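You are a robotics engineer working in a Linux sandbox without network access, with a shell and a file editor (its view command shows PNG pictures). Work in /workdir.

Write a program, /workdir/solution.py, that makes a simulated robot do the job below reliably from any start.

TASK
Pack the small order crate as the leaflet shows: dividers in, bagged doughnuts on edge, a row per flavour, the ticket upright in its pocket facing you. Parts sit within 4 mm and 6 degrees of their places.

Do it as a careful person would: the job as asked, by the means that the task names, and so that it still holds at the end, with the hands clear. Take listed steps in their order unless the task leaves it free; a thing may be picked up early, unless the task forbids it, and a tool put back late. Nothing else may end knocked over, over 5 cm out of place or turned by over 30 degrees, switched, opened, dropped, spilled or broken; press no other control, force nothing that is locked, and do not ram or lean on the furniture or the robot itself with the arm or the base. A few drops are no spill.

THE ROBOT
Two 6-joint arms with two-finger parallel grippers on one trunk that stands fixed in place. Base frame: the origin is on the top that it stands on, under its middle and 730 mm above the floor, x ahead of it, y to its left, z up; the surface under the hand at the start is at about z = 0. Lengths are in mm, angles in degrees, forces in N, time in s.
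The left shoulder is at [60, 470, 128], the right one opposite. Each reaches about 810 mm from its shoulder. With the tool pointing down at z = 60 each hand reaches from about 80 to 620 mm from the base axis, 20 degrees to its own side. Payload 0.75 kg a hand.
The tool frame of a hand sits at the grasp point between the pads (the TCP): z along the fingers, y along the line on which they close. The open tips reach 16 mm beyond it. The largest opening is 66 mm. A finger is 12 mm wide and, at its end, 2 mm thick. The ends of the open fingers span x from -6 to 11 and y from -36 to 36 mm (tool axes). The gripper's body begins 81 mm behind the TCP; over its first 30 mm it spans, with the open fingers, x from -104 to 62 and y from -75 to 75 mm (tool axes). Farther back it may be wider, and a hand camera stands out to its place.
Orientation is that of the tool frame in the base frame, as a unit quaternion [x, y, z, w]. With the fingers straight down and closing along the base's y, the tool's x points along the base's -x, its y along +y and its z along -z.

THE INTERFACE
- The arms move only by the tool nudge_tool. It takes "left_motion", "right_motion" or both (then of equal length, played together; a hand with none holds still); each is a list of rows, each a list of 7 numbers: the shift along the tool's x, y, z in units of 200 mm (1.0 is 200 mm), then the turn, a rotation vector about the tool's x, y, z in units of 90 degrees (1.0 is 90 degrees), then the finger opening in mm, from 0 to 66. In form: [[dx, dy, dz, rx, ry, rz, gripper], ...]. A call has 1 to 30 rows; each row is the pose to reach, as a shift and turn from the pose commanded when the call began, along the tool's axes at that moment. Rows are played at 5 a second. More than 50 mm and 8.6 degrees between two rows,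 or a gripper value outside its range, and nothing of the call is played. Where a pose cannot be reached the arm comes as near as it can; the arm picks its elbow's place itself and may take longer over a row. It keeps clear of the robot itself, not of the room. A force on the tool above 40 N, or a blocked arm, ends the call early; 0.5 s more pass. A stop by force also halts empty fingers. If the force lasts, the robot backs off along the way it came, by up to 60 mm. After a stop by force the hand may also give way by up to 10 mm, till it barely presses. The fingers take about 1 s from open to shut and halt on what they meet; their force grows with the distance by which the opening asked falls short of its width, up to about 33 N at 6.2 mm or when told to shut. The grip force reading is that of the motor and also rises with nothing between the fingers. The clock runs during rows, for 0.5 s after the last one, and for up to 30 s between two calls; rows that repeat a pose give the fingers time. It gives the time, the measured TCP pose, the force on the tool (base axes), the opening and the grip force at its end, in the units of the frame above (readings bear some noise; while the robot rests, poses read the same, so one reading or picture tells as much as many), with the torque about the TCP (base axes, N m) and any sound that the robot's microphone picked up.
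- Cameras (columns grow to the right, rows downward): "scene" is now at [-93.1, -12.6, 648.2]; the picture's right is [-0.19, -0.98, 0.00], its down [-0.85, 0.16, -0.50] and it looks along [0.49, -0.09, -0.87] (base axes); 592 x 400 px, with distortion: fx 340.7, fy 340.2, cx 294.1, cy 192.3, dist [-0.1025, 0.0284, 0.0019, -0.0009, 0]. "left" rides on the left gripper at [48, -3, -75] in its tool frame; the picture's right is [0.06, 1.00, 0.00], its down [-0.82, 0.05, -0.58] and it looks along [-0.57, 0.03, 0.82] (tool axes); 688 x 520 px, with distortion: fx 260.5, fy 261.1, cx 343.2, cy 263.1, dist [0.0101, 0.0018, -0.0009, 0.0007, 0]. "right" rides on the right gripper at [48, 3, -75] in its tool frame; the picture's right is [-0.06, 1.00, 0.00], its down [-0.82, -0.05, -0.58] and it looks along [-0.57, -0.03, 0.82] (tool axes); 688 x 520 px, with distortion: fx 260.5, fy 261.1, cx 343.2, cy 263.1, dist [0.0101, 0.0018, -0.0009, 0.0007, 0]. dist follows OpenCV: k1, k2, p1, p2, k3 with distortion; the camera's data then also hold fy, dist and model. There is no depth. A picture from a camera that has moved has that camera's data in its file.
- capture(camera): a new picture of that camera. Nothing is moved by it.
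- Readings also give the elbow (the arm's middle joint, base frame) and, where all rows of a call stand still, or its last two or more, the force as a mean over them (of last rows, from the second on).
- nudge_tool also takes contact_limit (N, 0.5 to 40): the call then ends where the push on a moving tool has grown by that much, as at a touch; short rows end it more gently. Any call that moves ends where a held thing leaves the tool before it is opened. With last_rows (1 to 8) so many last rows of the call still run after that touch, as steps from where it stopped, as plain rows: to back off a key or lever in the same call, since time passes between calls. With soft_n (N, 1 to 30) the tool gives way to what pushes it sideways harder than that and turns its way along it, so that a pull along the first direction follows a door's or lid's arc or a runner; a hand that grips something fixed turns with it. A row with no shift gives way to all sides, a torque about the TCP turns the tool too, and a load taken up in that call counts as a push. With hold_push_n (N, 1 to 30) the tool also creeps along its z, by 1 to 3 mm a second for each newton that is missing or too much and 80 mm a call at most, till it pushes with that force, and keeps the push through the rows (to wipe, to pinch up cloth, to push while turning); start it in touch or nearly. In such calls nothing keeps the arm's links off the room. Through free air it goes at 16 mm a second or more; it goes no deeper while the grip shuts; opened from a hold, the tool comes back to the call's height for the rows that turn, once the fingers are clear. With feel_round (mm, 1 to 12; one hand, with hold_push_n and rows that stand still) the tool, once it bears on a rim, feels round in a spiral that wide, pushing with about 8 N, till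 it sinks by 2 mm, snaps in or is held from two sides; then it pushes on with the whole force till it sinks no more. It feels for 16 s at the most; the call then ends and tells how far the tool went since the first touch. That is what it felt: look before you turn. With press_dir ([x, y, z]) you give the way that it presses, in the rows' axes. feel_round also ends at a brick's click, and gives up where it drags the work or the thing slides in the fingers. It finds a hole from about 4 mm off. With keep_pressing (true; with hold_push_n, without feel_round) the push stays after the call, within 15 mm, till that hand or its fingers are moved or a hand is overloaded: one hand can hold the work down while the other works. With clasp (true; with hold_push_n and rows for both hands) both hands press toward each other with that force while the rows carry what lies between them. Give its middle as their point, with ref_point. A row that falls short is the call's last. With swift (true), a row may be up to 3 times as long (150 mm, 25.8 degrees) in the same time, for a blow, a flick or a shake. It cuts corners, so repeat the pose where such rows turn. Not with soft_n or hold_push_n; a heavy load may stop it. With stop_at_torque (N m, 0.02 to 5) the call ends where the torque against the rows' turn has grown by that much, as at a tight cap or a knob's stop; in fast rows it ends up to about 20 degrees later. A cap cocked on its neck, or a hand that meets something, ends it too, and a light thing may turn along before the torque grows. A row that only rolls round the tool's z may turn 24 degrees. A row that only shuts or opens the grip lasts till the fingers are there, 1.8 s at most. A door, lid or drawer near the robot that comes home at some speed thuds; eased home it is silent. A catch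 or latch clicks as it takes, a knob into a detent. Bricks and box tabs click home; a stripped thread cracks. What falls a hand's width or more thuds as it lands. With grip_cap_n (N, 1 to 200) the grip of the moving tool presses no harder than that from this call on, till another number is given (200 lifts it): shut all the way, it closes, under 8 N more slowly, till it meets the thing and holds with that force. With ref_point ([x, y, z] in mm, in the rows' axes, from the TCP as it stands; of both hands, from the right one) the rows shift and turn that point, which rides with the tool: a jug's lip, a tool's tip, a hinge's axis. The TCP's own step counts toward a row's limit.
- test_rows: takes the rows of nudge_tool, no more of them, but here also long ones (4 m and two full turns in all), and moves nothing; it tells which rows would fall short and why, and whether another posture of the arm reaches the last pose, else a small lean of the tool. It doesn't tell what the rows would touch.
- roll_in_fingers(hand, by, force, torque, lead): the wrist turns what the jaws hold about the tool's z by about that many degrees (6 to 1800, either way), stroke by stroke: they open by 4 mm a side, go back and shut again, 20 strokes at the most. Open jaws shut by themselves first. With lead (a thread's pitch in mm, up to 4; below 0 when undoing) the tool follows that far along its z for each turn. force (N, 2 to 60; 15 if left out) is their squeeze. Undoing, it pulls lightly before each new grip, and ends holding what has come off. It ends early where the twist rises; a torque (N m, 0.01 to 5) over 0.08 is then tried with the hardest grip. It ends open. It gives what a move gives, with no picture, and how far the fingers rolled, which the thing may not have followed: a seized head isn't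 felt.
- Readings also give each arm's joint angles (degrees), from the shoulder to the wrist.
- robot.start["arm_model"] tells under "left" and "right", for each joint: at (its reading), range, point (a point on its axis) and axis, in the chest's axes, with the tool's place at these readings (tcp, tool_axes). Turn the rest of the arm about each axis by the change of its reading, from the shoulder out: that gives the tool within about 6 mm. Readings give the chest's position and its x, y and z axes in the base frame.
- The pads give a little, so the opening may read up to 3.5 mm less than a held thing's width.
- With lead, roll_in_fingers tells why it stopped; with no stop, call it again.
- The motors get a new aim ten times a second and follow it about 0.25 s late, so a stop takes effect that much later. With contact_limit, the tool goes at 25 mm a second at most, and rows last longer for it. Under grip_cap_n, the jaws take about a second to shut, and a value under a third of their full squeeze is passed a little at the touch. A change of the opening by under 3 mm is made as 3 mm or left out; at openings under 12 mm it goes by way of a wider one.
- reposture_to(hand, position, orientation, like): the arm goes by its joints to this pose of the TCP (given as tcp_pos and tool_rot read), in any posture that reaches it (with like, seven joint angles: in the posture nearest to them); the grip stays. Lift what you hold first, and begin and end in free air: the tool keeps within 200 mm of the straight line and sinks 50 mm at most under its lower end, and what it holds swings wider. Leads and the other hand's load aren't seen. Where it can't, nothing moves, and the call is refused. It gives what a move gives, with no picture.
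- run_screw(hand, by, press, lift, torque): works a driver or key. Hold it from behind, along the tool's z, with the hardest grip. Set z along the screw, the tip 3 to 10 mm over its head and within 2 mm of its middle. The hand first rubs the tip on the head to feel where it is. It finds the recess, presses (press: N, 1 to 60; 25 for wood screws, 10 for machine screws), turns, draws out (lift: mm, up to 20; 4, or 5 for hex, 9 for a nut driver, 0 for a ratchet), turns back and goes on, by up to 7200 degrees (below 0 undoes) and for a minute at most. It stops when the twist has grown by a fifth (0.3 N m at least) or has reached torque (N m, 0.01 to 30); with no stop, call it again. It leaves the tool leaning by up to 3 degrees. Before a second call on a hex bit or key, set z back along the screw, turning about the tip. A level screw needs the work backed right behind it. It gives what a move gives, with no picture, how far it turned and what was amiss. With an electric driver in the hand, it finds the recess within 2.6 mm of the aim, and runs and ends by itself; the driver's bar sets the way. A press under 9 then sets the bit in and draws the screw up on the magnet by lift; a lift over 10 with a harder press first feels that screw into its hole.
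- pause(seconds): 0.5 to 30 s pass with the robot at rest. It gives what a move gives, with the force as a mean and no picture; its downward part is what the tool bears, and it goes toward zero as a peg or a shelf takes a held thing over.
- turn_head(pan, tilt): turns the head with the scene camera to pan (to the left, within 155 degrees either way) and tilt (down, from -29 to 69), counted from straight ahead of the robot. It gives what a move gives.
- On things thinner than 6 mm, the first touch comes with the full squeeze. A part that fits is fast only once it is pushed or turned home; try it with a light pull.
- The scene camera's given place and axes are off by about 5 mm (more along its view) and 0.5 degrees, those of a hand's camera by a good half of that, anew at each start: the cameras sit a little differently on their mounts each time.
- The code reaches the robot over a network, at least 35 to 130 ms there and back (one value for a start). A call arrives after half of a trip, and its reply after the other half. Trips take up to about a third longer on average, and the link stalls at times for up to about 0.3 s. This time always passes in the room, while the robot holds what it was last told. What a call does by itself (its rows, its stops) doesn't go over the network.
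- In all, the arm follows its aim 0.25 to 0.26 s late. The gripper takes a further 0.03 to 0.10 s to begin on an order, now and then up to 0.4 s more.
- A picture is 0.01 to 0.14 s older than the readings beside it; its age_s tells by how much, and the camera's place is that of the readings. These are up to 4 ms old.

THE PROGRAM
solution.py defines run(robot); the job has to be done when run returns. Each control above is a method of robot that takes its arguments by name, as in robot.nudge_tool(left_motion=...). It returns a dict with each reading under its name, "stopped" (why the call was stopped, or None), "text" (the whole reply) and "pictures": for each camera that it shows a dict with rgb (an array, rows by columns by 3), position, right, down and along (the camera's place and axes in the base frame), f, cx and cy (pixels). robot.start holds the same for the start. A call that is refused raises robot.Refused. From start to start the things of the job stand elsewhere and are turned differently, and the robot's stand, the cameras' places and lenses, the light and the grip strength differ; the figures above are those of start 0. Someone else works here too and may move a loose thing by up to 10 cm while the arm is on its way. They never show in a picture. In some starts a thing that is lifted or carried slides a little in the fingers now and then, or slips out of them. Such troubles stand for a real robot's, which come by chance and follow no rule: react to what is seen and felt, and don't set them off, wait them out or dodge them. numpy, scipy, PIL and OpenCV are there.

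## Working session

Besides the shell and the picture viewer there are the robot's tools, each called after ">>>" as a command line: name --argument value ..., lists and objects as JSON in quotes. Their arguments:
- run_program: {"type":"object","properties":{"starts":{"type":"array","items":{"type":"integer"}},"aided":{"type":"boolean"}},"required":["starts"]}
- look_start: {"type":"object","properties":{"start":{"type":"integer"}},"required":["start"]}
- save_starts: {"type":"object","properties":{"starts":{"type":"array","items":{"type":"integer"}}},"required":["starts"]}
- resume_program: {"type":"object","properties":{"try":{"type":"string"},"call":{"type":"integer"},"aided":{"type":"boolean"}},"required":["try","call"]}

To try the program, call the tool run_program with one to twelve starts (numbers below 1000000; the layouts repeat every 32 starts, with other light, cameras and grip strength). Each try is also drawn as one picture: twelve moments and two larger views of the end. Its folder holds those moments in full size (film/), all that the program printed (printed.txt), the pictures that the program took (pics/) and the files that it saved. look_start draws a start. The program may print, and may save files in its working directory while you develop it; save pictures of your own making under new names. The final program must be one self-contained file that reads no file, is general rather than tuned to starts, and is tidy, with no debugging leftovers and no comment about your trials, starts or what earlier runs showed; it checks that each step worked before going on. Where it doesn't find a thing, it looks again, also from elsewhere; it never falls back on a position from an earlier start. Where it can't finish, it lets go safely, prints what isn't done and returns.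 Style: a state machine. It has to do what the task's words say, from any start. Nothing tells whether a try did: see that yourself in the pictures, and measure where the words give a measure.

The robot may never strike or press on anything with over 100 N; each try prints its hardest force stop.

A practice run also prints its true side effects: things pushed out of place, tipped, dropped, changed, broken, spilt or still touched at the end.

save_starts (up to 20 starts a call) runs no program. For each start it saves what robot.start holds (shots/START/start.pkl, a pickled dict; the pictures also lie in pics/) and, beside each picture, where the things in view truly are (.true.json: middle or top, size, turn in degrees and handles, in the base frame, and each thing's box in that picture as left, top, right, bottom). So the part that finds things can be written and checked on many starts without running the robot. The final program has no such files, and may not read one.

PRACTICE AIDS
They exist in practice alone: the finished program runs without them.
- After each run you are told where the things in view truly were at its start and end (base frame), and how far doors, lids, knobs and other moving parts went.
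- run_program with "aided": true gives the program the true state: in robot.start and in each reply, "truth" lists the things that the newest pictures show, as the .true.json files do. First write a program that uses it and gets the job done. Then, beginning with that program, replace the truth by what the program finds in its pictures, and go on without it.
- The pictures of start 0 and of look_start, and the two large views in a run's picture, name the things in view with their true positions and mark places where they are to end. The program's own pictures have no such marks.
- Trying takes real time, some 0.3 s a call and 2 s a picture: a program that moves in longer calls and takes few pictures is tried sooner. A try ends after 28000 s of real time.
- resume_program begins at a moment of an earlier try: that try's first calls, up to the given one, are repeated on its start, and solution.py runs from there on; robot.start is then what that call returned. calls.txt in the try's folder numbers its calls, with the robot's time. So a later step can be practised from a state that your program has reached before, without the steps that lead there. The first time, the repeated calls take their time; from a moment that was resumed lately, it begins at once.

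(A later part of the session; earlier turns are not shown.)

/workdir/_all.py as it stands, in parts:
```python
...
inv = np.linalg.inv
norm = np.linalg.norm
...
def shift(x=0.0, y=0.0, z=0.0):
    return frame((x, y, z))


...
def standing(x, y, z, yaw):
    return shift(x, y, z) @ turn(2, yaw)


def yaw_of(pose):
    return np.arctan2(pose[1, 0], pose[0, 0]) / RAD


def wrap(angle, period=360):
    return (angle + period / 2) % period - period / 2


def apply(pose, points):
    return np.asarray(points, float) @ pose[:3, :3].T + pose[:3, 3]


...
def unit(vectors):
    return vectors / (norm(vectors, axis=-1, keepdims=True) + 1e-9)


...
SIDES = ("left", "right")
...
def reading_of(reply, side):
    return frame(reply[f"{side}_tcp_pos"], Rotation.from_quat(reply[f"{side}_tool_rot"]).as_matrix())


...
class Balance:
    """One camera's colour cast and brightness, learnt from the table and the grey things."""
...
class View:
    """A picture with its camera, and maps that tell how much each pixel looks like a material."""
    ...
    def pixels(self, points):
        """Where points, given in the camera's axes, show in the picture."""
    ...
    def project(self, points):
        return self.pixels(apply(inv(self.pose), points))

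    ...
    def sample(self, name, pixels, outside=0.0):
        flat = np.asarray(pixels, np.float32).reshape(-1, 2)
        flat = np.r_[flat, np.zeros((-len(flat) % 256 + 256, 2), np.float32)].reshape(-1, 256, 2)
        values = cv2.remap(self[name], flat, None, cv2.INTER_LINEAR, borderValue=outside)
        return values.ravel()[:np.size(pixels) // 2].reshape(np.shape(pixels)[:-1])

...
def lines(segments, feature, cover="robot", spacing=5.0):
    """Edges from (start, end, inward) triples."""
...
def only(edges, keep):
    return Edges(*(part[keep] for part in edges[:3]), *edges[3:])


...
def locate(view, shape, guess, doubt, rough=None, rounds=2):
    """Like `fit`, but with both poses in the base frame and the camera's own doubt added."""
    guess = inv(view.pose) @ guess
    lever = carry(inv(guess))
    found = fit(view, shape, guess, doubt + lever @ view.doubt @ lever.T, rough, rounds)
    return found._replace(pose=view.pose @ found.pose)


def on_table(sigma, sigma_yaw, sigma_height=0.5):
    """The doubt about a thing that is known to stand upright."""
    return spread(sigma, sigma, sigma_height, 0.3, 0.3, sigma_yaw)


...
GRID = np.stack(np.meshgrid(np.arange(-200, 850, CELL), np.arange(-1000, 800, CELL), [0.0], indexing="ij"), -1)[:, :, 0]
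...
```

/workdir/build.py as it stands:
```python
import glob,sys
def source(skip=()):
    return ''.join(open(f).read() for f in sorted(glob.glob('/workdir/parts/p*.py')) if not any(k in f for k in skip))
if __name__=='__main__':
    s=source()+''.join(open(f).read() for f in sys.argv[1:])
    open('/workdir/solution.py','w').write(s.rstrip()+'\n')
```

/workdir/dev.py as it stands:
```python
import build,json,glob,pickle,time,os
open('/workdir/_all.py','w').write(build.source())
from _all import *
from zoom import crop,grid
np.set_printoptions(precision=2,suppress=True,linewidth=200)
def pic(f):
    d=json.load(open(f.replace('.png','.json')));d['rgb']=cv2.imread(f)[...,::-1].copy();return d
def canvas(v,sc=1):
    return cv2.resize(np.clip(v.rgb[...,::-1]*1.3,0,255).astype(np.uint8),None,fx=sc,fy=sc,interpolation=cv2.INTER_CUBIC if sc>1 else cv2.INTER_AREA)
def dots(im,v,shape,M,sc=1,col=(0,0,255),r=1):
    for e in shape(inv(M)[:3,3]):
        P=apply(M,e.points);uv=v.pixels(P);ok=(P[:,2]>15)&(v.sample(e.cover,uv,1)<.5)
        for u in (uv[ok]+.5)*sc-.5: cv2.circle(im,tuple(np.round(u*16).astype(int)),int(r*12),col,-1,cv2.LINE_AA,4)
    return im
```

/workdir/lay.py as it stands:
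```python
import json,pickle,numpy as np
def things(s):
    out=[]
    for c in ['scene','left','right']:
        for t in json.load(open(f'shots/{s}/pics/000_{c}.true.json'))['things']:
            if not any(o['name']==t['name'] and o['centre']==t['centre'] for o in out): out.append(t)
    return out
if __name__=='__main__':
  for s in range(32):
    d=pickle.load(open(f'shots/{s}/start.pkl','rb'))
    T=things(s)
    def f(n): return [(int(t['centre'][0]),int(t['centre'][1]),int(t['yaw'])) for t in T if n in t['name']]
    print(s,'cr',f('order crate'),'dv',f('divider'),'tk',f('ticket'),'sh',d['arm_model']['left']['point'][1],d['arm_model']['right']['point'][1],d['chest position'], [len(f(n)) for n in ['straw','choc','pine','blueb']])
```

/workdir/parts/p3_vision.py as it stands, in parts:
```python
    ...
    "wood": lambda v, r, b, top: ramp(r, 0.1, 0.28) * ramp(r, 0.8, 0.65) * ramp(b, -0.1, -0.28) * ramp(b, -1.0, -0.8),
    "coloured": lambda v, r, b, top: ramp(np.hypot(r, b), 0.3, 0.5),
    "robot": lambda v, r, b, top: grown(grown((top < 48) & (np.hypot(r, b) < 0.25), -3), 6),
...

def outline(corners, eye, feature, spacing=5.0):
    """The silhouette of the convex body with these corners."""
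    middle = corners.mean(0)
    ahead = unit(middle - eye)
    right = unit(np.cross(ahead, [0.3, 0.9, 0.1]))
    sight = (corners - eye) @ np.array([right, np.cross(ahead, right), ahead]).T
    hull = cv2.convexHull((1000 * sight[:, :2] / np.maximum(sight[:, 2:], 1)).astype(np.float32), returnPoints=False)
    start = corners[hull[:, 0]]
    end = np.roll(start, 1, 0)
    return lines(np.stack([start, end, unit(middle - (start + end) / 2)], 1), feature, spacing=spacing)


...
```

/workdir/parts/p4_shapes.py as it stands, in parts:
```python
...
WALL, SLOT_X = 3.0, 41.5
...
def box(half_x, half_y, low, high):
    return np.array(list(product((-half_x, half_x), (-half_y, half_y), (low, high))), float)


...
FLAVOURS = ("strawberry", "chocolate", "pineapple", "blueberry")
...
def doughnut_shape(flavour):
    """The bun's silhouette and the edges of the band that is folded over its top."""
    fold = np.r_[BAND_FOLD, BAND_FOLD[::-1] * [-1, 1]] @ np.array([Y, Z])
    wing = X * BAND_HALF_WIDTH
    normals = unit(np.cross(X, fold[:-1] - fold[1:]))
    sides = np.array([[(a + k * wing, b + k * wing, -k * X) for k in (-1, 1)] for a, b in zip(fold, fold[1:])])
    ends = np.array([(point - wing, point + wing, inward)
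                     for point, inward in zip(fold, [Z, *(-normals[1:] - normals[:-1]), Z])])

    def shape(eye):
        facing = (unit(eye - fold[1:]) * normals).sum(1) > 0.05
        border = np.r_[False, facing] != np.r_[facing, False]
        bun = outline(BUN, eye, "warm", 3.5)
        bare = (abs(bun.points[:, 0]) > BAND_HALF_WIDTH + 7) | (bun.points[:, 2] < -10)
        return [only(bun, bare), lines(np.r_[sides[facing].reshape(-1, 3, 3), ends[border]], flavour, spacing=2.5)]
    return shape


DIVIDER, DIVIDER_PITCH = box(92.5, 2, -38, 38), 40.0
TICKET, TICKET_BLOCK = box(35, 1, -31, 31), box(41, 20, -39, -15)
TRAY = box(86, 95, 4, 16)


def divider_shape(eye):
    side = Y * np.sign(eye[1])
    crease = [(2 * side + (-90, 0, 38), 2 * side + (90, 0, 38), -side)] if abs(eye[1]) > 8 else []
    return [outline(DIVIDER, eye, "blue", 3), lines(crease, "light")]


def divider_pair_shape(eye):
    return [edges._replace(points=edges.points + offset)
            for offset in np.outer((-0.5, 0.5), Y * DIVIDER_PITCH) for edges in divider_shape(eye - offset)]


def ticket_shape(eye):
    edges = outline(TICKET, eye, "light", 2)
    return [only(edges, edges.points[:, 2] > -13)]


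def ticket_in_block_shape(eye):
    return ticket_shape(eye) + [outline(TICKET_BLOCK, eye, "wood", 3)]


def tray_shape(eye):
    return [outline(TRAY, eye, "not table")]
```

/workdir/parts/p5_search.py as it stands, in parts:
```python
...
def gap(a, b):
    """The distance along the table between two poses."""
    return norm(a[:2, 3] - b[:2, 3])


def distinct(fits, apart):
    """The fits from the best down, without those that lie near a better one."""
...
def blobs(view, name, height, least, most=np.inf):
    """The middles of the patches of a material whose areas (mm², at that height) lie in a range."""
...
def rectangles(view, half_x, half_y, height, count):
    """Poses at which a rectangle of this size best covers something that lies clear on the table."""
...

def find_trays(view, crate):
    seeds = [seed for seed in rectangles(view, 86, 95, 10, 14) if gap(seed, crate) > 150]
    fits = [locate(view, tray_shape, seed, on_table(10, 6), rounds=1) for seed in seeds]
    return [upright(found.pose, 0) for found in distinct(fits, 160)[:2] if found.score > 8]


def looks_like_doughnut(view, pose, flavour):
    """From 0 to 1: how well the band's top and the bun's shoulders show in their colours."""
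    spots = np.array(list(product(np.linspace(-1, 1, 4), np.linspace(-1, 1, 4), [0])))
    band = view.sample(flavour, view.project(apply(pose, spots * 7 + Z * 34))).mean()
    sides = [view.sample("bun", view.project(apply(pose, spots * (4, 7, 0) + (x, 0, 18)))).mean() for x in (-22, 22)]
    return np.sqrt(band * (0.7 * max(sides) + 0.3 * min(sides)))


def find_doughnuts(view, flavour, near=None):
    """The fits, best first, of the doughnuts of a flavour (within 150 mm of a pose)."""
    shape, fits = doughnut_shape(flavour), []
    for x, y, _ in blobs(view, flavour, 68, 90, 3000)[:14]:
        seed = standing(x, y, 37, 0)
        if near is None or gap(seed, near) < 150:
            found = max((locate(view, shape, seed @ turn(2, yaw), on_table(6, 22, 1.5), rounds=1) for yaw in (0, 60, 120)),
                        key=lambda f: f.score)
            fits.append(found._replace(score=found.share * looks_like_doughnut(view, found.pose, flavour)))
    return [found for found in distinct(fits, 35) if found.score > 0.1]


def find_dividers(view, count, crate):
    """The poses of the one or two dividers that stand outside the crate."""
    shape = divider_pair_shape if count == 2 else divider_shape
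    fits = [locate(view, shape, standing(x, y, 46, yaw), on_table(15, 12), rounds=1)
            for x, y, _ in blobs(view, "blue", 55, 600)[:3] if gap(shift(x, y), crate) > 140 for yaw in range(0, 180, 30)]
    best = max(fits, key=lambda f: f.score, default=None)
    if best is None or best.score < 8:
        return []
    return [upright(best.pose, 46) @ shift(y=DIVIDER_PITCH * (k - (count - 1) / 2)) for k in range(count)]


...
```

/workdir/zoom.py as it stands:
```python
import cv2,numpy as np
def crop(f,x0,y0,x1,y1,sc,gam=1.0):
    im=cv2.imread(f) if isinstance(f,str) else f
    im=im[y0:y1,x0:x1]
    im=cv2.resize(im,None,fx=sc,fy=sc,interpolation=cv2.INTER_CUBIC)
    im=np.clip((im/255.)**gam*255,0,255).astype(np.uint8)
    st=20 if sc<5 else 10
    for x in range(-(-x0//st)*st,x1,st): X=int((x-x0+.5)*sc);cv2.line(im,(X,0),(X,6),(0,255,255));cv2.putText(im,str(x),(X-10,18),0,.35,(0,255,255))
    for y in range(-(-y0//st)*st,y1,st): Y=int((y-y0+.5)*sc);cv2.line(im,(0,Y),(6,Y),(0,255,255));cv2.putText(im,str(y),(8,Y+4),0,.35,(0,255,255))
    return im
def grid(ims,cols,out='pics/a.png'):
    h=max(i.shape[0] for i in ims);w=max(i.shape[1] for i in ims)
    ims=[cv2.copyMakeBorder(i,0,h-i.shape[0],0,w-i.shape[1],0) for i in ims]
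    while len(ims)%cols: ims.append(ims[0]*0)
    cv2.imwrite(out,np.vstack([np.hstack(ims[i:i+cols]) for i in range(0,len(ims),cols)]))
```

View /workdir/pics/a.png

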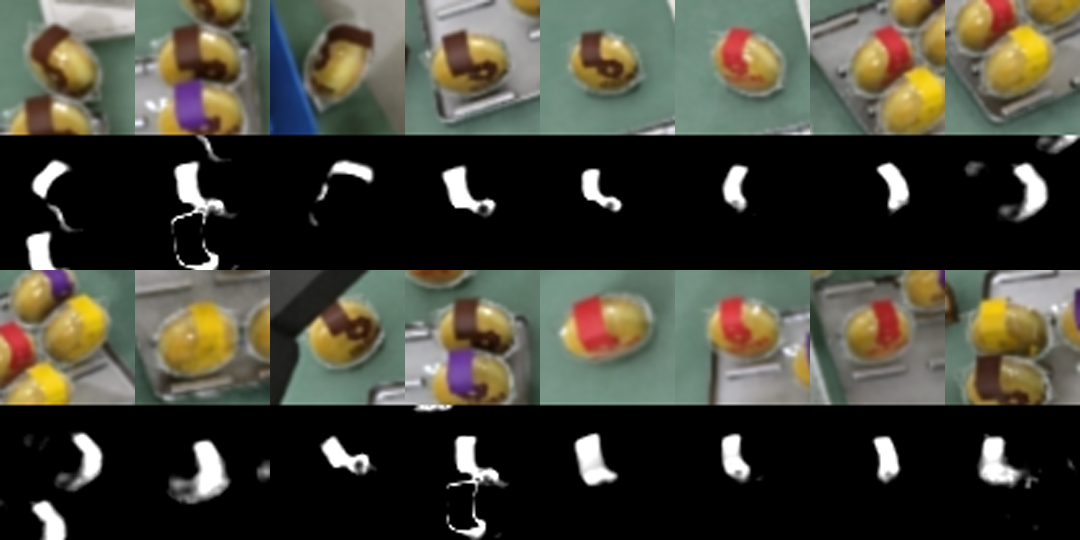

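```bash
cd /workdir && python - <<'E'
import re
s=open('parts/p4_shapes.py').read()
s=s.replace('''    ends = np.array([(point - wing, point + wing, inward)
                     for point, inward in zip(fold, [Z, *(-normals[1:] - normals[:-1]), Z])])
''','''    folds = np.array([(point - wing, point + wing, inward) for point, inward in zip(fold[1:], -normals[1:] - normals[:-1])])
''')
s=s.replace('''        border = np.r_[False, facing] != np.r_[facing, False]
''','')
s=s.replace('''        return [only(bun, bare), lines(np.r_[sides[facing].reshape(-1, 3, 3), ends[border]], flavour, spacing=2.5)]''',
'''        band = np.r_[sides[facing].reshape(-1, 3, 3), folds[facing[:-1] != facing[1:]]]
        return [only(bun, bare), lines(band, flavour, spacing=2.5)]''')
open('parts/p4_shapes.py','w').write(s)
s=open('parts/p5_search.py').read()
a=s.index('def find_doughnuts');b=s.index('def find_dividers')
s=s[:a]+'''def find_doughnuts(view, flavour, near=None):
    """The fits, best first, of the doughnuts of a flavour (within 150 mm of a pose)."""
    shape, fits = doughnut_shape(flavour), []
    for (x, y, _), yaw in product(blobs(view, flavour, 68, 90, 3000)[:14] + blobs(view, flavour, 50, 300, 3000)[:8], (0, 60, 120)):
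        seed = standing(x, y, 37, yaw)
        if near is None or gap(seed, near) < 150:
            found = locate(view, shape, seed, on_table(7, 22, 1.5), rounds=0)
            fits.append(found._replace(score=found.share * looks_like_doughnut(view, found.pose, flavour)))
    return [found for found in distinct(fits, 35) if found.score > 0.1]


'''+s[b:]
open('parts/p5_search.py','w').write(s)
E
cat > t_dn4.py <<'E'
from dev import *
from lay import things
import sys
from multiprocessing import Pool
def one(s):
    v=View(pic(f'shots/{s}/pics/000_scene.png'),Balance());T=things(s);R=[];t0=time.time()
    for fl in FLAVOURS:
        D=[t for t in T if fl in t['name']];F=find_doughnuts(v,fl);used=set()
        for t in D:
            k=min(range(len(F)),key=lambda k:norm(F[k].pose[:2,3]-t['centre'][:2]),default=None)
            d=norm(F[k].pose[:2,3]-t['centre'][:2]) if k is not None else 99
            if d<32: used.add(k);R.append((s,fl[0],1,F[k].score,d,abs(wrap(yaw_of(F[k].pose)-t['yaw'],180))))
            else: R.append((s,fl[0],-1,0,*t['centre'][:2]))
        R+=[(s,fl[0],0,f.score,*f.pose[:2,3]) for k,f in enumerate(F) if k not in used]
    return R,time.time()-t0
with Pool(2) as p: O=p.map(one,range(32))
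R=sum((o[0] for o in O),[]);print('time',np.mean([o[1] for o in O]))
f=lambda L:' '.join('%d%s:%d(%d,%d)'%(r[0],r[1],r[3]*100,r[4],r[5]) for r in L)
print('missed',f([r for r in R if r[2]<0]));print('false',f([r for r in R if r[2]==0 and r[3]>.17]));print('bad',f([r for r in R if r[2]==1 and(r[3]<.28 or r[4]>19 or r[5]>14)]))
G=np.array([r[3:] for r in R if r[2]==1]);print(np.percentile(G,[5,50,95],axis=0))
E
OMP_NUM_THREADS=1 OPENBLAS_NUM_THREADS=1 python t_dn4.py
```

```text
time 0.6932572200894356
missed 13c:0(467,111) 24p:0(475,-272) 26p:0(413,407) 31c:0(465,105)
false 0b:73(336,141) 3b:54(341,38) 4b:58(339,33) 5b:51(330,137) 5b:33(446,-361) 7b:45(332,132) 7b:41(419,-367) 8b:65(326,138) 8b:50(385,-357) 9b:43(324,96) 9b:37(385,-396) 10b:43(274,183) 14b:60(417,-325) 14b:57(342,187) 15b:66(286,-369) 17b:71(332,-314) 18b:52(340,-5) 20b:56(314,122) 21b:41(387,-310) 23b:60(334,-67) 24b:41(387,-316) 25b:51(413,-368) 28b:70(334,-73) 28b:35(426,-576) 30b:51(273,82) 30b:35(309,-420)
bad 0c:41(9,16) 1c:31(15,15) 1p:47(8,16) 1p:46(9,18) 3b:36(6,22) 4s:30(10,43) 5p:31(5,19) 7s:26(6,24) 7c:41(6,19) 8s:36(9,25) 9s:34(10,16) 9p:48(27,12) 10p:30(20,4) 10p:37(13,14) 10b:33(13,27) 11p:36(4,18) 11b:38(4,18) 12s:42(4,20) 12c:38(6,20) 13s:44(11,23) 13b:39(7,22) 13b:43(12,25) 14s:36(13,28) 14s:77(23,2) 14p:55(18,15) 14p:47(20,1) 15p:32(7,20) 16c:36(5,23) 16b:37(0,23) 17c:37(4,18) 18s:27(13,13) 18b:35(10,22) 19p:36(10,47) 19p:35(11,23) 19b:46(9,23) 19b:39(6,22) 20c:39(5,24) 20c:31(11,24) 22c:52(7,22) 22c:32(14,21) 22p:28(5,46) 22p:61(12,16) 22b:36(16,23) 23s:36(4,33) 23c:32(5,30) 23b:27(5,26) 24s:38(5,25) 24s:46(2,24) 25p:16(22,30) 26c:35(9,17) 26p:42(18,23) 27s:58(21,5) 27s:48(15,15) 27c:27(15,40) 27c:51(15,17) 27p:56(9,15) 27b:54(19,2) 28p:61(24,3) 30s:46(10,21) 30c:40(8,23) 30c:40(12,16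) 30p:49(4,16) 31s:48(7,14) 31c:34(11,30) 31b:38(7,28) 31b:41(12,23)
[[ 0.33  1.59  0.62]
 [ 0.53  7.52  5.19]
 [ 0.72 16.89 24.61]]
```

```bash
cd /workdir && cat > t_dn5.py <<'E'
from dev import *
from lay import things
ims=[]
def cut(v,P,ov,r=28,k=3.3):
    u=v.project(np.array(P,float)).astype(int);im=canvas(v,k)
    for sh,M,col in ov: dots(im,v,sh,inv(v.pose)@M,k,col,1.2)
    im=cv2.copyMakeBorder(im,200,200,200,200,0);u=(u*k).astype(int)+200;r=int(r*k);return im[u[1]-r:u[1]+r,u[0]-r:u[0]+r]
for s,fl in((4,0),(19,2),(22,2),(23,0),(27,1),(24,0)):
    fl=FLAVOURS[fl];v=View(pic(f'shots/{s}/pics/000_scene.png'),Balance());D=[t for t in things(s) if fl in t['name']];F=find_doughnuts(v,fl)
    near=lambda t:min(F,key=lambda f:norm(f.pose[:2,3]-t['centre'][:2]))
    t=max(D,key=lambda t:abs(wrap(yaw_of(near(t).pose)-t['yaw'],180)));sh=doughnut_shape(fl)
    g=locate(v,sh,standing(*t['centre'],t['yaw']),on_table(7,.1,1.5),rounds=1);print(s,near(t).share,g.share,g.score,near(t).pose[2,3],g.pose[2,3])
    ims.append(np.vstack([cut(v,t['centre'],[]),cut(v,t['centre'],[(sh,near(t).pose,(255,0,0))]),cut(v,t['centre'],[(sh,g.pose,(255,255,255))])]))
grid(ims,6)
E
python t_dn5.py
```

```text
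4 0.3706950040071816 0.5149253698145194 27.437272937236262 37.170404238928654 40.323025782544505
19 0.46952655009035404 0.26514204213141396 1.317728490606902 37.000177021834475 36.1912202629386
22 0.366387895003477 0.7455638639121794 48.686357216350125 37.10098525153887 36.08693372393054
23 0.4509412661222358 0.7631255457651048 53.85273870452657 37.19058625838579 39.97969544139403
27 0.39495738069880404 0.16557827107365852 -8.572548431777518 36.94253803034951 36.109878309766145
24 0.4762550031544036 0.7590227534433222 52.33444300662617 37.02934680238263 36.024070041198456
```

View /workdir/pics/a.png

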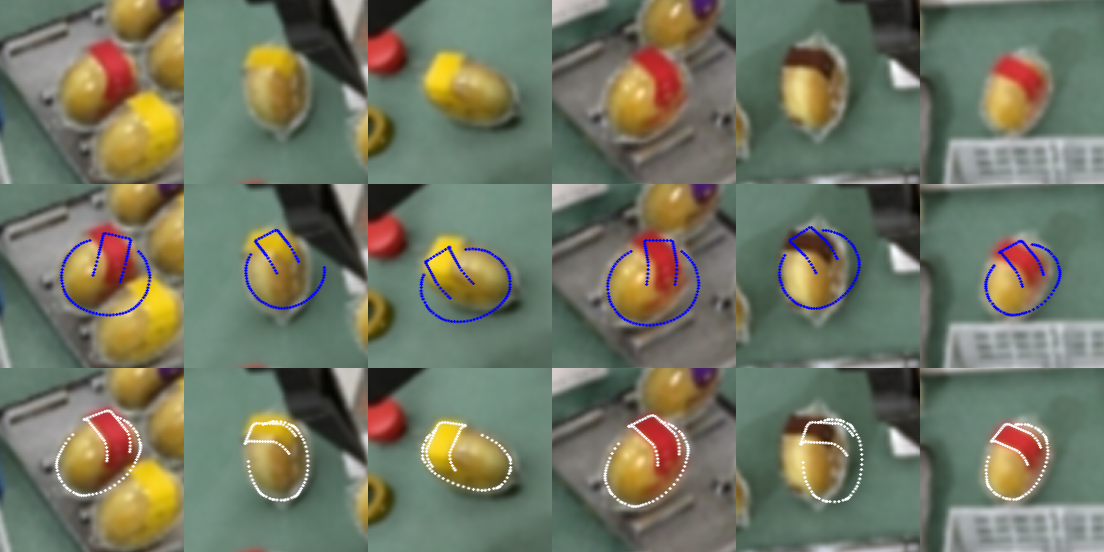

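```bash
cd /workdir && sed -i 's/\[:8\], (0, 60, 120)):/[:8], range(0, 180, 30)):/; s/on_table(7, 22, 1.5), rounds=0/on_table(8, 15, 2), rounds=0/' parts/p5_search.py && export OMP_NUM_THREADS=1 OPENBLAS_NUM_THREADS=1 && python t_dn4.py | sed 's/[0-9]*b:[4-9][0-9]([^)]*)//g' && sed -i 's/on_table(8, 15, 2), rounds=0/on_table(11, 15, 2), rounds=0/' parts/p5_search.py && python t_dn4.py | sed 's/[0-9]*b:[4-9][0-9]([^)]*)//g'
```

```text
time 1.5116928219795227
missed 13c:0(467,111) 24p:0(475,-272) 25p:0(499,258) 26p:0(413,407) 31c:0(465,105)
false                      25p:18(463,253)      31c:18(292,122)
bad 0p:65(2,14) 8s:36(9,26) 9p:48(27,12) 10s:34(13,26) 10p:37(13,15) 12c:36(7,23) 13s:44(11,24) 13p:47(14,16) 14s:78(23,3) 14c:39(19,12) 14p:75(20,12) 18p:54(0,14) 19p:50(11,15) 24c:54(3,14) 27s:58(21,9) 27c:35(17,19)  28s:63(19,0) 28p:67(24,1)
[[ 0.39  1.6   0.26]
 [ 0.58  7.33  2.62]
 [ 0.76 16.66 12.22]]
time 1.7844478487968445
missed 13c:0(467,111) 24p:0(475,-272) 26p:0(413,407) 31c:0(465,105)
false             11c:17(481,149)      20c:19(395,-351)     25p:18(464,253)      31c:19(291,121)
bad 0p:66(2,14) 9p:49(26,11) 10s:40(14,22) 12c:36(8,25) 13p:49(13,16) 14s:78(23,3) 14c:51(20,0) 14p:75(21,12) 18p:54(0,14) 19p:51(12,14) 24c:54(3,14) 25p:10(7,6) 27s:58(20,6) 27c:41(20,5)  28s:64(20,0) 28p:68(23,1)
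[[ 0.41  1.68  0.22]
 [ 0.59  7.26  2.61]
 [ 0.76 17.23  9.92]]
```

```bash
cd /workdir && cat > t_gr.py <<'E'
from dev import *
ims=[]
C=[]
for s in range(32):
    d=pickle.load(open(f'shots/{s}/start.pkl','rb'))
    for cam in('scene','left','right'):
      v=View(pic(f'shots/{s}/pics/000_{cam}.png'),Balance())
      for c in SIDES:
        if c==cam: continue
        T=reading_of(d,c);P=apply(inv(v.pose)@T,[(0,0,-110)])[0];u=v.pixels(P)
        if P[2]>50 and (abs(u-v.size/2)<v.size/2-45).all(): C.append((s,cam,c,T,u,P[2],unit(apply(inv(T),v.pose[:3,3]))))
print(len(C))
pick=[max(C,key=lambda c:c[6]@np.array(w)-c[5]/3000) for w in((1,0,0),(-1,0,0),(0,1,0),(0,-1,0),(.7,.7,0),(0,0,-1))]
for s,cam,c,T,u,z,e in pick:
    print(s,cam,c,z,e)
    v=View(pic(f'shots/{s}/pics/000_{cam}.png'),Balance());k=z/v.focal[0]*1.05
    im=cv2.resize((np.clip(v.rgb[...,::-1]/255,0,1)**.5*255).astype(np.uint8),None,fx=k,fy=k,interpolation=cv2.INTER_CUBIC)
    for zz,col in((-81,(0,0,255)),(-111,(255,255,0))):
        q=(v.project(apply(T,[(62,75,zz),(62,-75,zz),(-104,-75,zz),(-104,75,zz)]))*k).astype(np.int32);cv2.polylines(im,[q],True,col,1)
    for p in v.project(apply(T,[(0,0,0),(0,0,-200),(48,0,-75)]))*k: cv2.circle(im,tuple(p.astype(int)),3,(0,255,255),-1)
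    u=(u*k).astype(int)+200;ims.append(cv2.copyMakeBorder(im,200,200,200,200,0)[u[1]-170:u[1]+170,u[0]-170:u[0]+170])
grid(ims,3)
E
python t_gr.py
```

```text
21
19 scene left 479.11695102252327 [ 0.72 -0.11 -0.68]
10 scene right 461.9350006699569 [ 0.57  0.53 -0.63]
9 scene right 452.9446581896295 [ 0.61  0.57 -0.55]
8 scene left 543.7427854145135 [ 0.61 -0.58 -0.55]
9 scene right 452.9446581896295 [ 0.61  0.57 -0.55]
6 scene left 463.3842194297538 [ 0.67 -0.05 -0.74]
```

View /workdir/pics/a.png

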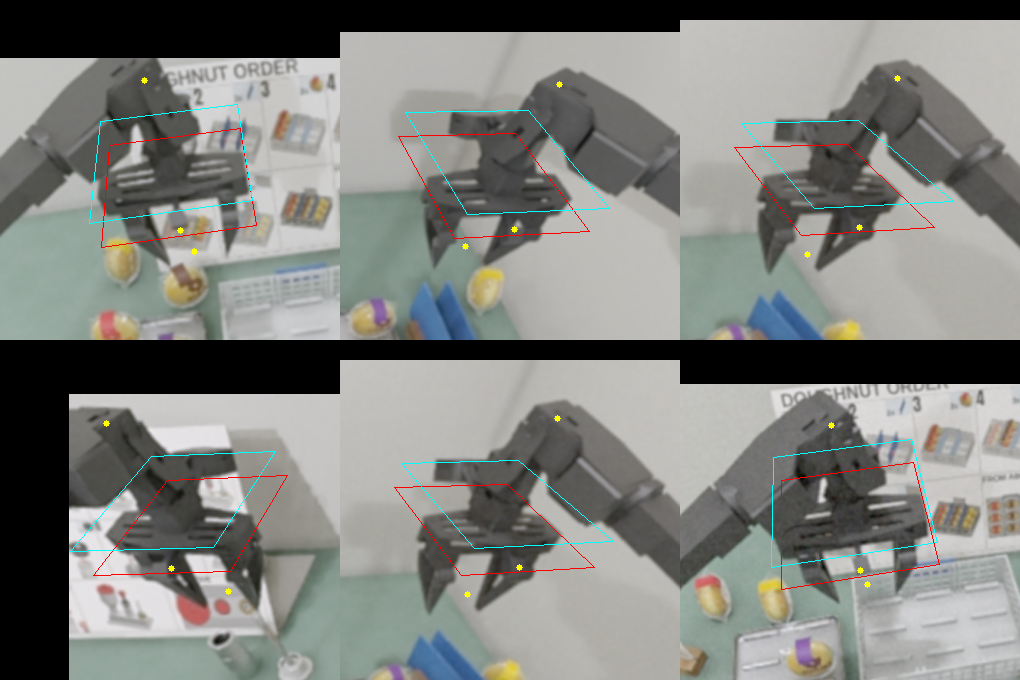

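```bash
cd /workdir && cat > t_top.py <<'E'
from dev import *
import sys
ims=[]
for s in map(int,sys.argv[1:]):
    v=View(pic(f'shots/{s}/pics/000_scene.png'),Balance());uv=v.project(GRID).astype(np.float32)
    im=cv2.remap(canvas(v),uv,None,cv2.INTER_LINEAR)[::-1,::-1].copy()
    for y in range(-1000,800,200): cv2.putText(im,str(y),(int((795-y)/5)-10,208),0,.3,(0,255,255));cv2.line(im,(int((795-y)/5),190),(int((795-y)/5),198),(0,255,255))
    for x in range(0,850,200): cv2.putText(im,str(x),(0,int((845-x)/5)+3),0,.3,(0,255,255))
    cv2.putText(im,str(s),(330,15),0,.5,(0,255,255));ims.append(im)
grid(ims,3)
E
python t_top.py 0 1 2 9 12 13 14 18 23 28 26 30; ls runs; ls runs/009_start8 | head -30
```

```text
002_start8
004_start2
005_start2
006_start14
007_start2
008_start17
008_start25
008_start7
009_start12
009_start8
calls.txt
film
film.png
log.pkl
pics
printed.txt
solution.py
```

View /workdir/pics/a.png

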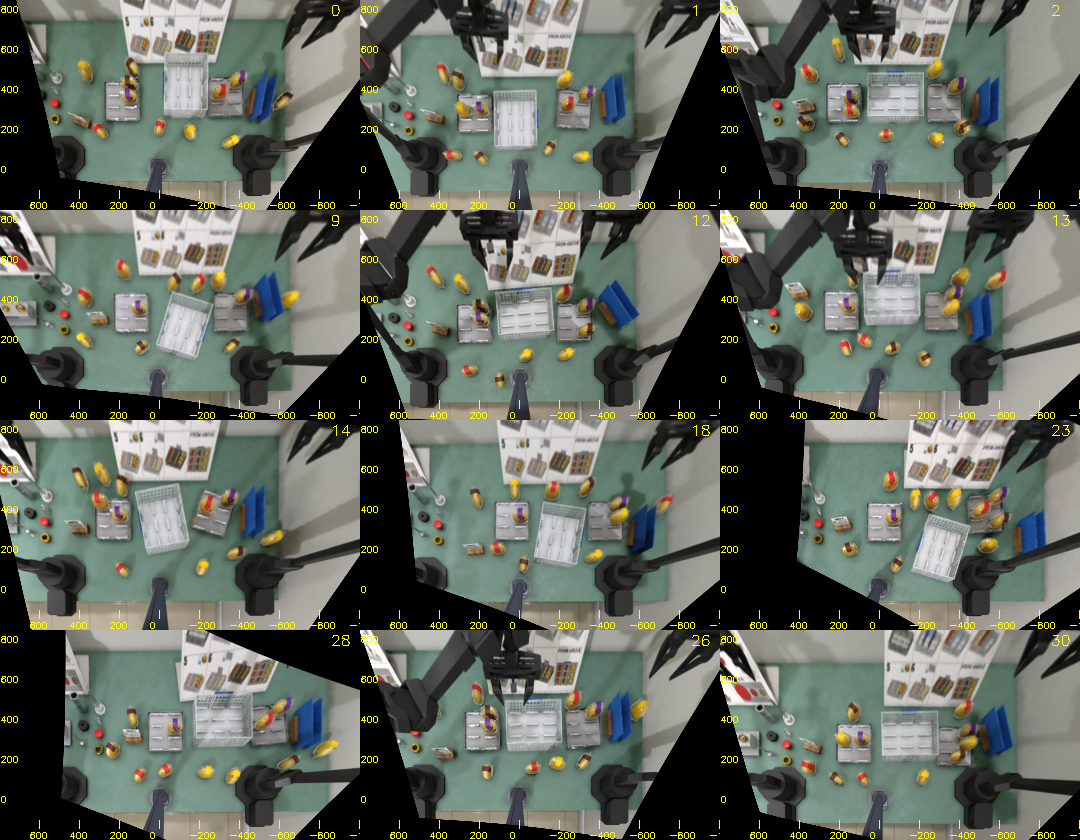

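```bash
cd /workdir && cat > t_wall.py <<'E'
from dev import *
ims=[]
for s in (0,9,12,1,18,26):
    v=View(pic(f'shots/{s}/pics/000_scene.png'),Balance());im=canvas(v)
    for y in range(-900,-450,100):
        q=v.project(np.array([(x,y,-730.) for x in range(-400,100,50)]));cv2.polylines(im,[q.astype(np.int32)],False,(0,0,255) if y%200 else (255,0,0),1)
    ims.append(cv2.resize(im[230:400,340:592],None,fx=1.4,fy=1.4,interpolation=cv2.INTER_CUBIC))
    m=v.sample('table',v.project(GRID))>.5;print(s,'table end',GRID[...,1][m&(GRID[...,0]>300)&(GRID[...,0]<600)].min())
grid(ims,3)
E
python t_wall.py
```

```text
0 table end -625.0
9 table end -650.0
12 table end -580.0
1 table end -575.0
18 table end -735.0
26 table end -615.0
```

View /workdir/pics/a.png

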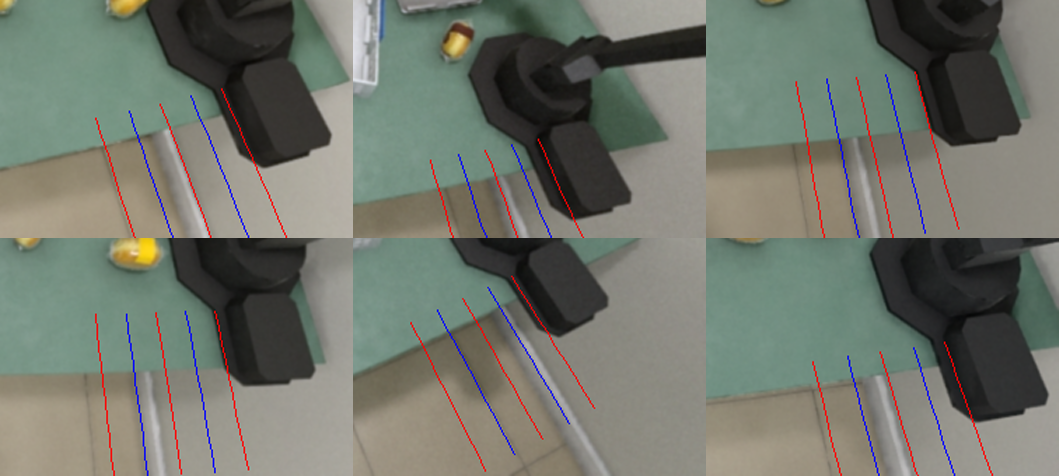

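```bash
cd /workdir
python - <<'E'
s=open('/workdir/parts/p4_shapes.py').read()
a=s.index('DIVIDER, DIVIDER_PITCH')
s=s[:a]+'''DIVIDER, DIVIDER_PITCH = box(92.5, 2, -38, 38), 40.0
TICKET, TICKET_BLOCK = box(35, 1, -31, 31), box(41, 20, -39, -15)
TRAY = box(86, 95, 4, 16)


def divider_shape(eye):
    side = Y * np.sign(eye[1])
    crease = [(2 * side + (-90, 0, 38), 2 * side + (90, 0, 38), -side)] if abs(eye[1]) > 8 else []
    return [outline(DIVIDER, eye, "blue", 3), lines(crease, "light")]


def divider_pair_shape(eye):
    return [edges._replace(points=edges.points + offset)
            for offset in np.outer((-0.5, 0.5), Y * DIVIDER_PITCH) for edges in divider_shape(eye - offset)]


def ticket_shape(eye):
    return [outline(TICKET, eye, "paper", 2)]


def ticket_in_block_shape(eye):
    ticket, block = outline(TICKET, eye, "paper", 2), outline(TICKET_BLOCK, eye, "wood", 3)
    crossing = block.points + (eye - block.points) * (block.points[:, 1:2] / (block.points[:, 1:2] - eye[1] + 1e-9))
    hidden = (block.points[:, 1] * eye[1] < 0) & (abs(eye[1]) > 1) & (abs(crossing) < TICKET[-1] + 2).all(1)
    return [only(ticket, ticket.points[:, 2] > -13), only(block, ~hidden)]


def tray_shape(eye):
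    return [outline(TRAY, eye, "not table", 5, "not crate")]


'''
s=s.replace('''def ticket_shape(eye):''','''def ticket_shape(eye):''')
open('/workdir/parts/p4_shapes.py','w').write(s)
s=open('/workdir/parts/p3_vision.py').read()
s=s.replace('''def outline(corners, eye, feature, spacing=5.0):''','''def outline(corners, eye, feature, spacing=5.0, cover="robot"):''').replace('''1), feature, spacing=spacing)''','''1), feature, cover, spacing)''')
s=s.replace('''    "coloured":''','''    "paper": lambda v, r, b, top: np.log(v.rgb.min(2) + 15) * 3,
    "coloured":''')
open('/workdir/parts/p3_vision.py','w').write(s)
s=open('/workdir/parts/p5_search.py').read()
a=s.index('def find_trays')
s=s[:a]+'''def shown(view, name, pose, centre, half):
    """How much of a box-shaped spot of a thing shows as that material."""
    spots = np.array(list(product(np.linspace(-1, 1, 4), repeat=3))) * half + centre
    return view.sample(name, view.project(apply(pose, spots))).mean()


def find_trays(view, crate):
    fits = [locate(view, tray_shape, seed, on_table(12, 6), rounds=1)
            for seed in rectangles(view, 86, 95, 10, 20) if gap(seed, crate) > 170]
    fits = [found._replace(score=found.share * (1 - shown(view, "table", found.pose, 10 * Z, (75, 85, 0))))
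            for found in fits if found.score > 12]
    return distinct(fits, 160)


def find_doughnuts(view, flavour):
    shape, fits = doughnut_shape(flavour), []
    for (x, y, _), yaw in product(blobs(view, flavour, 68, 90, 3000)[:14] + blobs(view, flavour, 50, 300, 3000)[:8], range(0, 180, 30)):
        found = locate(view, shape, standing(x, y, 37, yaw), on_table(11, 15, 2), rounds=0)
        band = shown(view, flavour, found.pose, 34 * Z, (7, 7, 0))
        shoulders = sorted(shown(view, "bun", found.pose, (x, 0, 18), (4, 7, 0)) for x in (-22, 22))
        fits.append(found._replace(score=found.share * np.sqrt(band * np.dot(shoulders, (0.3, 0.7)))))
    return [found for found in distinct(fits, 35) if found.score > 0.25]


def find_dividers(view, count):
    """The fits of `count` dividers (one or two) that stand side by side."""
    shape, fits = divider_pair_shape if count == 2 else divider_shape, []
    offsets = DIVIDER_PITCH * (np.arange(count) - (count - 1) / 2)
    for (x, y, _), yaw in product(blobs(view, "blue", 55, 500)[:4], range(0, 180, 20)):
        found = locate(view, shape, standing(x, y, 46, yaw), on_table(20, 10), rounds=1)
        faces = min(shown(view, "blue", found.pose, (0, offset, 15), (80, 0, 18)) for offset in offsets)
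        fits.append(found._replace(score=found.share * faces))
    return [found._replace(pose=found.pose @ shift(y=offset)) for found in distinct(fits, 60) for offset in offsets]


def find_tickets(view):
    fits = []
    for (x, y, _), yaw in product(blobs(view, "wood", 15, 500, 9000)[:10], range(0, 180, 30)):
        found = locate(view, ticket_in_block_shape, standing(x, y, 39, yaw), on_table(15, 15), rounds=0)
        side = np.sign(apply(inv(found.pose), view.pose[:3, 3])[1])
        block = shown(view, "wood", found.pose, (0, 14 * side, -17), (34, 3, 0))
        card = 1 - shown(view, "coloured", found.pose, 24 * Z, (25, 0, 4))
        fits.append(found._replace(score=found.share * np.sqrt(block * card)))
    return distinct(fits, 50)


'''
open('/workdir/parts/p5_search.py','w').write(s)
E
cat > t_scene.py <<'E'
from dev import *
from lay import things
from multiprocessing import Pool
import sys
def err(p,t,off=0): return '%.0f/%.0f'%(norm(p[:2,3]-t['centre'][:2]),abs(wrap(yaw_of(p)-t['yaw']-off,180)))
def one(s):
    v=View(pic(f'shots/{s}/pics/000_scene.png'),Balance());T=things(s);get=lambda n:[t for t in T if t['name'].endswith(n)];t0=time.time()
    c=standing(*get('order crate')[0]['centre'],0);o='%2d'%s
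    o+=' tr '+' '.join('%d(%d,%d)'%(f.score*100,*f.pose[:2,3]) for f in find_trays(v,c)[:4])
    o+=' dv '+' '.join('%d:%s'%(f.score*100,err(f.pose,min(get('divider'),key=lambda t:norm(f.pose[:2,3]-t['centre'][:2])),90)) for f in find_dividers(v,2)[:3])
    o+=' tk '+' '.join('%d:%s'%(f.score*100,err(f.pose,get('ticket')[0])) for f in find_tickets(v)[:2])
    return o+' %.0fs'%(time.time()-t0)
with Pool(2) as p: print('\n'.join(p.map(one,range(32))))
E
export OMP_NUM_THREADS=1 OPENBLAS_NUM_THREADS=1; python t_scene.py
```

```text
 0 tr 81(336,182) 56(358,-327) dv 48:8/1 48:10/1 tk 49:2/3 17:362/51 2s
 1 tr 62(298,-271) 50(-195,-119) 47(-195,100) 45(278,223) dv 44:3/1 44:3/1 tk 36:8/1 19:228/20 2s
 2 tr 62(331,-323) 58(329,174) dv 50:5/0 50:5/0 tk 32:3/7 25:772/76 2s
 3 tr 64(341,81) 60(621,543) 59(343,-416) 40(621,-24) dv 60:11/0 60:11/0 tk 44:12/2 13:223/10 2s
 4 tr 78(338,74) 69(373,-381) 51(619,533) dv 42:10/1 42:10/1 tk 41:8/1 16:625/76 2s
 5 tr 70(329,177) 59(617,639) 33(609,64) dv 48:18/1 48:17/1 0:408/56 tk 43:6/2 14:156/66 3s
 6 tr 66(363,-322) 62(330,174) dv 46:7/1 46:7/1 tk 43:0/3 17:141/15 2s
 7 tr 73(336,174) 60(366,-326) 52(618,637) dv 47:3/1 47:2/1 tk 44:9/9 18:940/13 2s
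 8 tr 72(328,179) 62(331,-316) 56(603,638) dv 42:3/1 42:3/1 tk 50:4/1 19:130/37 2s
 9 tr 76(328,137) 65(606,599) 53(333,-355) dv 40:19/0 40:21/0 tk 53:12/2 15:412/61 2s
10 tr 57(275,-266) 49(547,670) 49(274,223) dv 43:9/0 43:10/0 tk 41:15/9 19:79/9 2s
11 tr 65(332,180) 48(396,-301) dv 43:11/0 43:11/0 tk 46:8/0 17:243/58 2s
12 tr 71(283,-271) 59(-198,130) 58(-197,-130) 55(-200,310) dv 49:4/1 49:4/1 tk 38:3/2 16:649/74 2s
13 tr 82(338,188) 64(339,-310) dv 42:12/0 42:11/0 tk 51:20/3 18:712/20 2s
14 tr 84(343,228) 77(375,-265) 69(625,696) 56(849,-490) dv 36:21/0 36:21/0 tk 42:15/3 22:331/34 2s
15 tr 78(233,-319) 69(334,172) 36(607,48) dv 50:12/0 50:13/0 tk 26:10/11 18:693/22 2s
16 tr 68(339,227) 54(336,-267) dv 50:3/0 50:3/0 0:398/65 tk 40:14/2 25:216/17 3s
17 tr 71(275,181) 62(-202,-170) 60(277,-271) 55(554,682) dv 39:8/0 39:7/0 tk 55:0/0 23:190/23 2s
18 tr 67(339,-426) 65(339,36) 38(611,1) dv 41:11/0 41:11/0 tk 43:3/2 15:736/89 2s
19 tr 78(342,178) 68(341,-318) dv 48:7/0 48:7/0 tk 43:10/4 20:326/3 2s
20 tr 70(311,165) 64(327,-314) 52(605,643) dv 45:9/0 45:9/0 tk 42:7/1 24:314/44 2s
21 tr 76(339,-263) 68(289,232) 47(-191,199) dv  tk 42:834/39 37:7/16 1s
22 tr 82(304,-319) 76(335,171) dv 51:16/0 51:16/0 tk 46:13/3 19:654/29 2s
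23 tr 66(334,-25) 47(586,-215) 45(375,-524) dv 30:5/1 30:5/1 tk 50:5/0 15:721/87 2s
24 tr 81(331,229) 80(331,-272) 54(613,693) dv 56:5/0 56:5/0 1:65/53 tk 23:17/58 15:142/54 4s
25 tr 79(331,183) 67(359,-321) dv 36:6/0 36:5/0 0:427/66 tk 29:5/0 15:243/58 3s
26 tr 69(340,183) 51(357,-318) dv 44:13/0 44:13/0 tk 42:11/0 17:683/87 2s
27 tr 71(289,192) 64(310,-303) 58(-191,-150) 46(-192,-329) dv 43:15/0 43:15/0 tk 52:26/1 20:390/89 2s
28 tr 75(333,-30) 64(608,434) 49(366,-537) 39(586,-175) dv 41:18/0 41:18/0 tk 50:6/2 16:787/27 2s
29 tr 76(264,171) 68(393,-334) dv 45:8/0 45:8/0 tk 48:5/2 22:226/31 2s
30 tr 73(276,124) 48(554,583) 46(-205,-140) 34(253,-364) dv 47:11/0 47:11/0 tk 43:4/1 17:767/69 2s
31 tr 65(338,-328) 57(333,167) dv 56:11/0 56:11/0 tk 21:21/1 15:733/56 2s
```

```bash
cd /workdir && cat > t_o.py <<'E'
from dev import *
from lay import things
def cut(v,P,ov,r=28,k=3.3):
    u=v.project(np.array(P,float)).astype(int);im=canvas(v,k)
    for sh,M,col in ov: dots(im,v,sh,inv(v.pose)@M,k,col,1.2)
    im=cv2.copyMakeBorder(im,300,300,300,300,0);u=(u*k).astype(int)+300;r=int(r*k);return im[u[1]-r:u[1]+r,u[0]-r:u[0]+r]
if __name__=='__main__':
  ims=[]
  for s in(24,31,15,2,7):
    v=View(pic(f'shots/{s}/pics/000_scene.png'),Balance());t=[t for t in things(s) if 'ticket' in t['name']][0]
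    F=find_tickets(v);g=locate(v,ticket_in_block_shape,standing(*t['centre'],t['yaw']),on_table(10,.1),rounds=3);print(s,F[0].share,g.share)
    ims.append(np.vstack([cut(v,t['centre'],[(ticket_in_block_shape,F[0].pose,(255,0,0))],30,3.2),cut(v,t['centre'],[(ticket_in_block_shape,g.pose,(0,0,255))],30,3.2)]))
  v=View(pic(f'shots/21/pics/000_scene.png'),Balance());a=cut(v,(400,-445,46),[],60,1.6);v.rgb=v['blue'][...,None]*np.full(3,200,np.float32);ims.append(np.vstack([a,cut(v,(400,-445,46),[],60,1.6)]))
  grid(ims,6)
E
python t_o.py
```

```text
24 0.2757938245064934 0.5807704835502543
31 0.27524519551318916 0.4779354058878145
15 0.29688006855763355 0.48962034283285477
2 0.3859595419941444 0.4702292040392337
7 0.5091483512373924 0.5048381925666092
```

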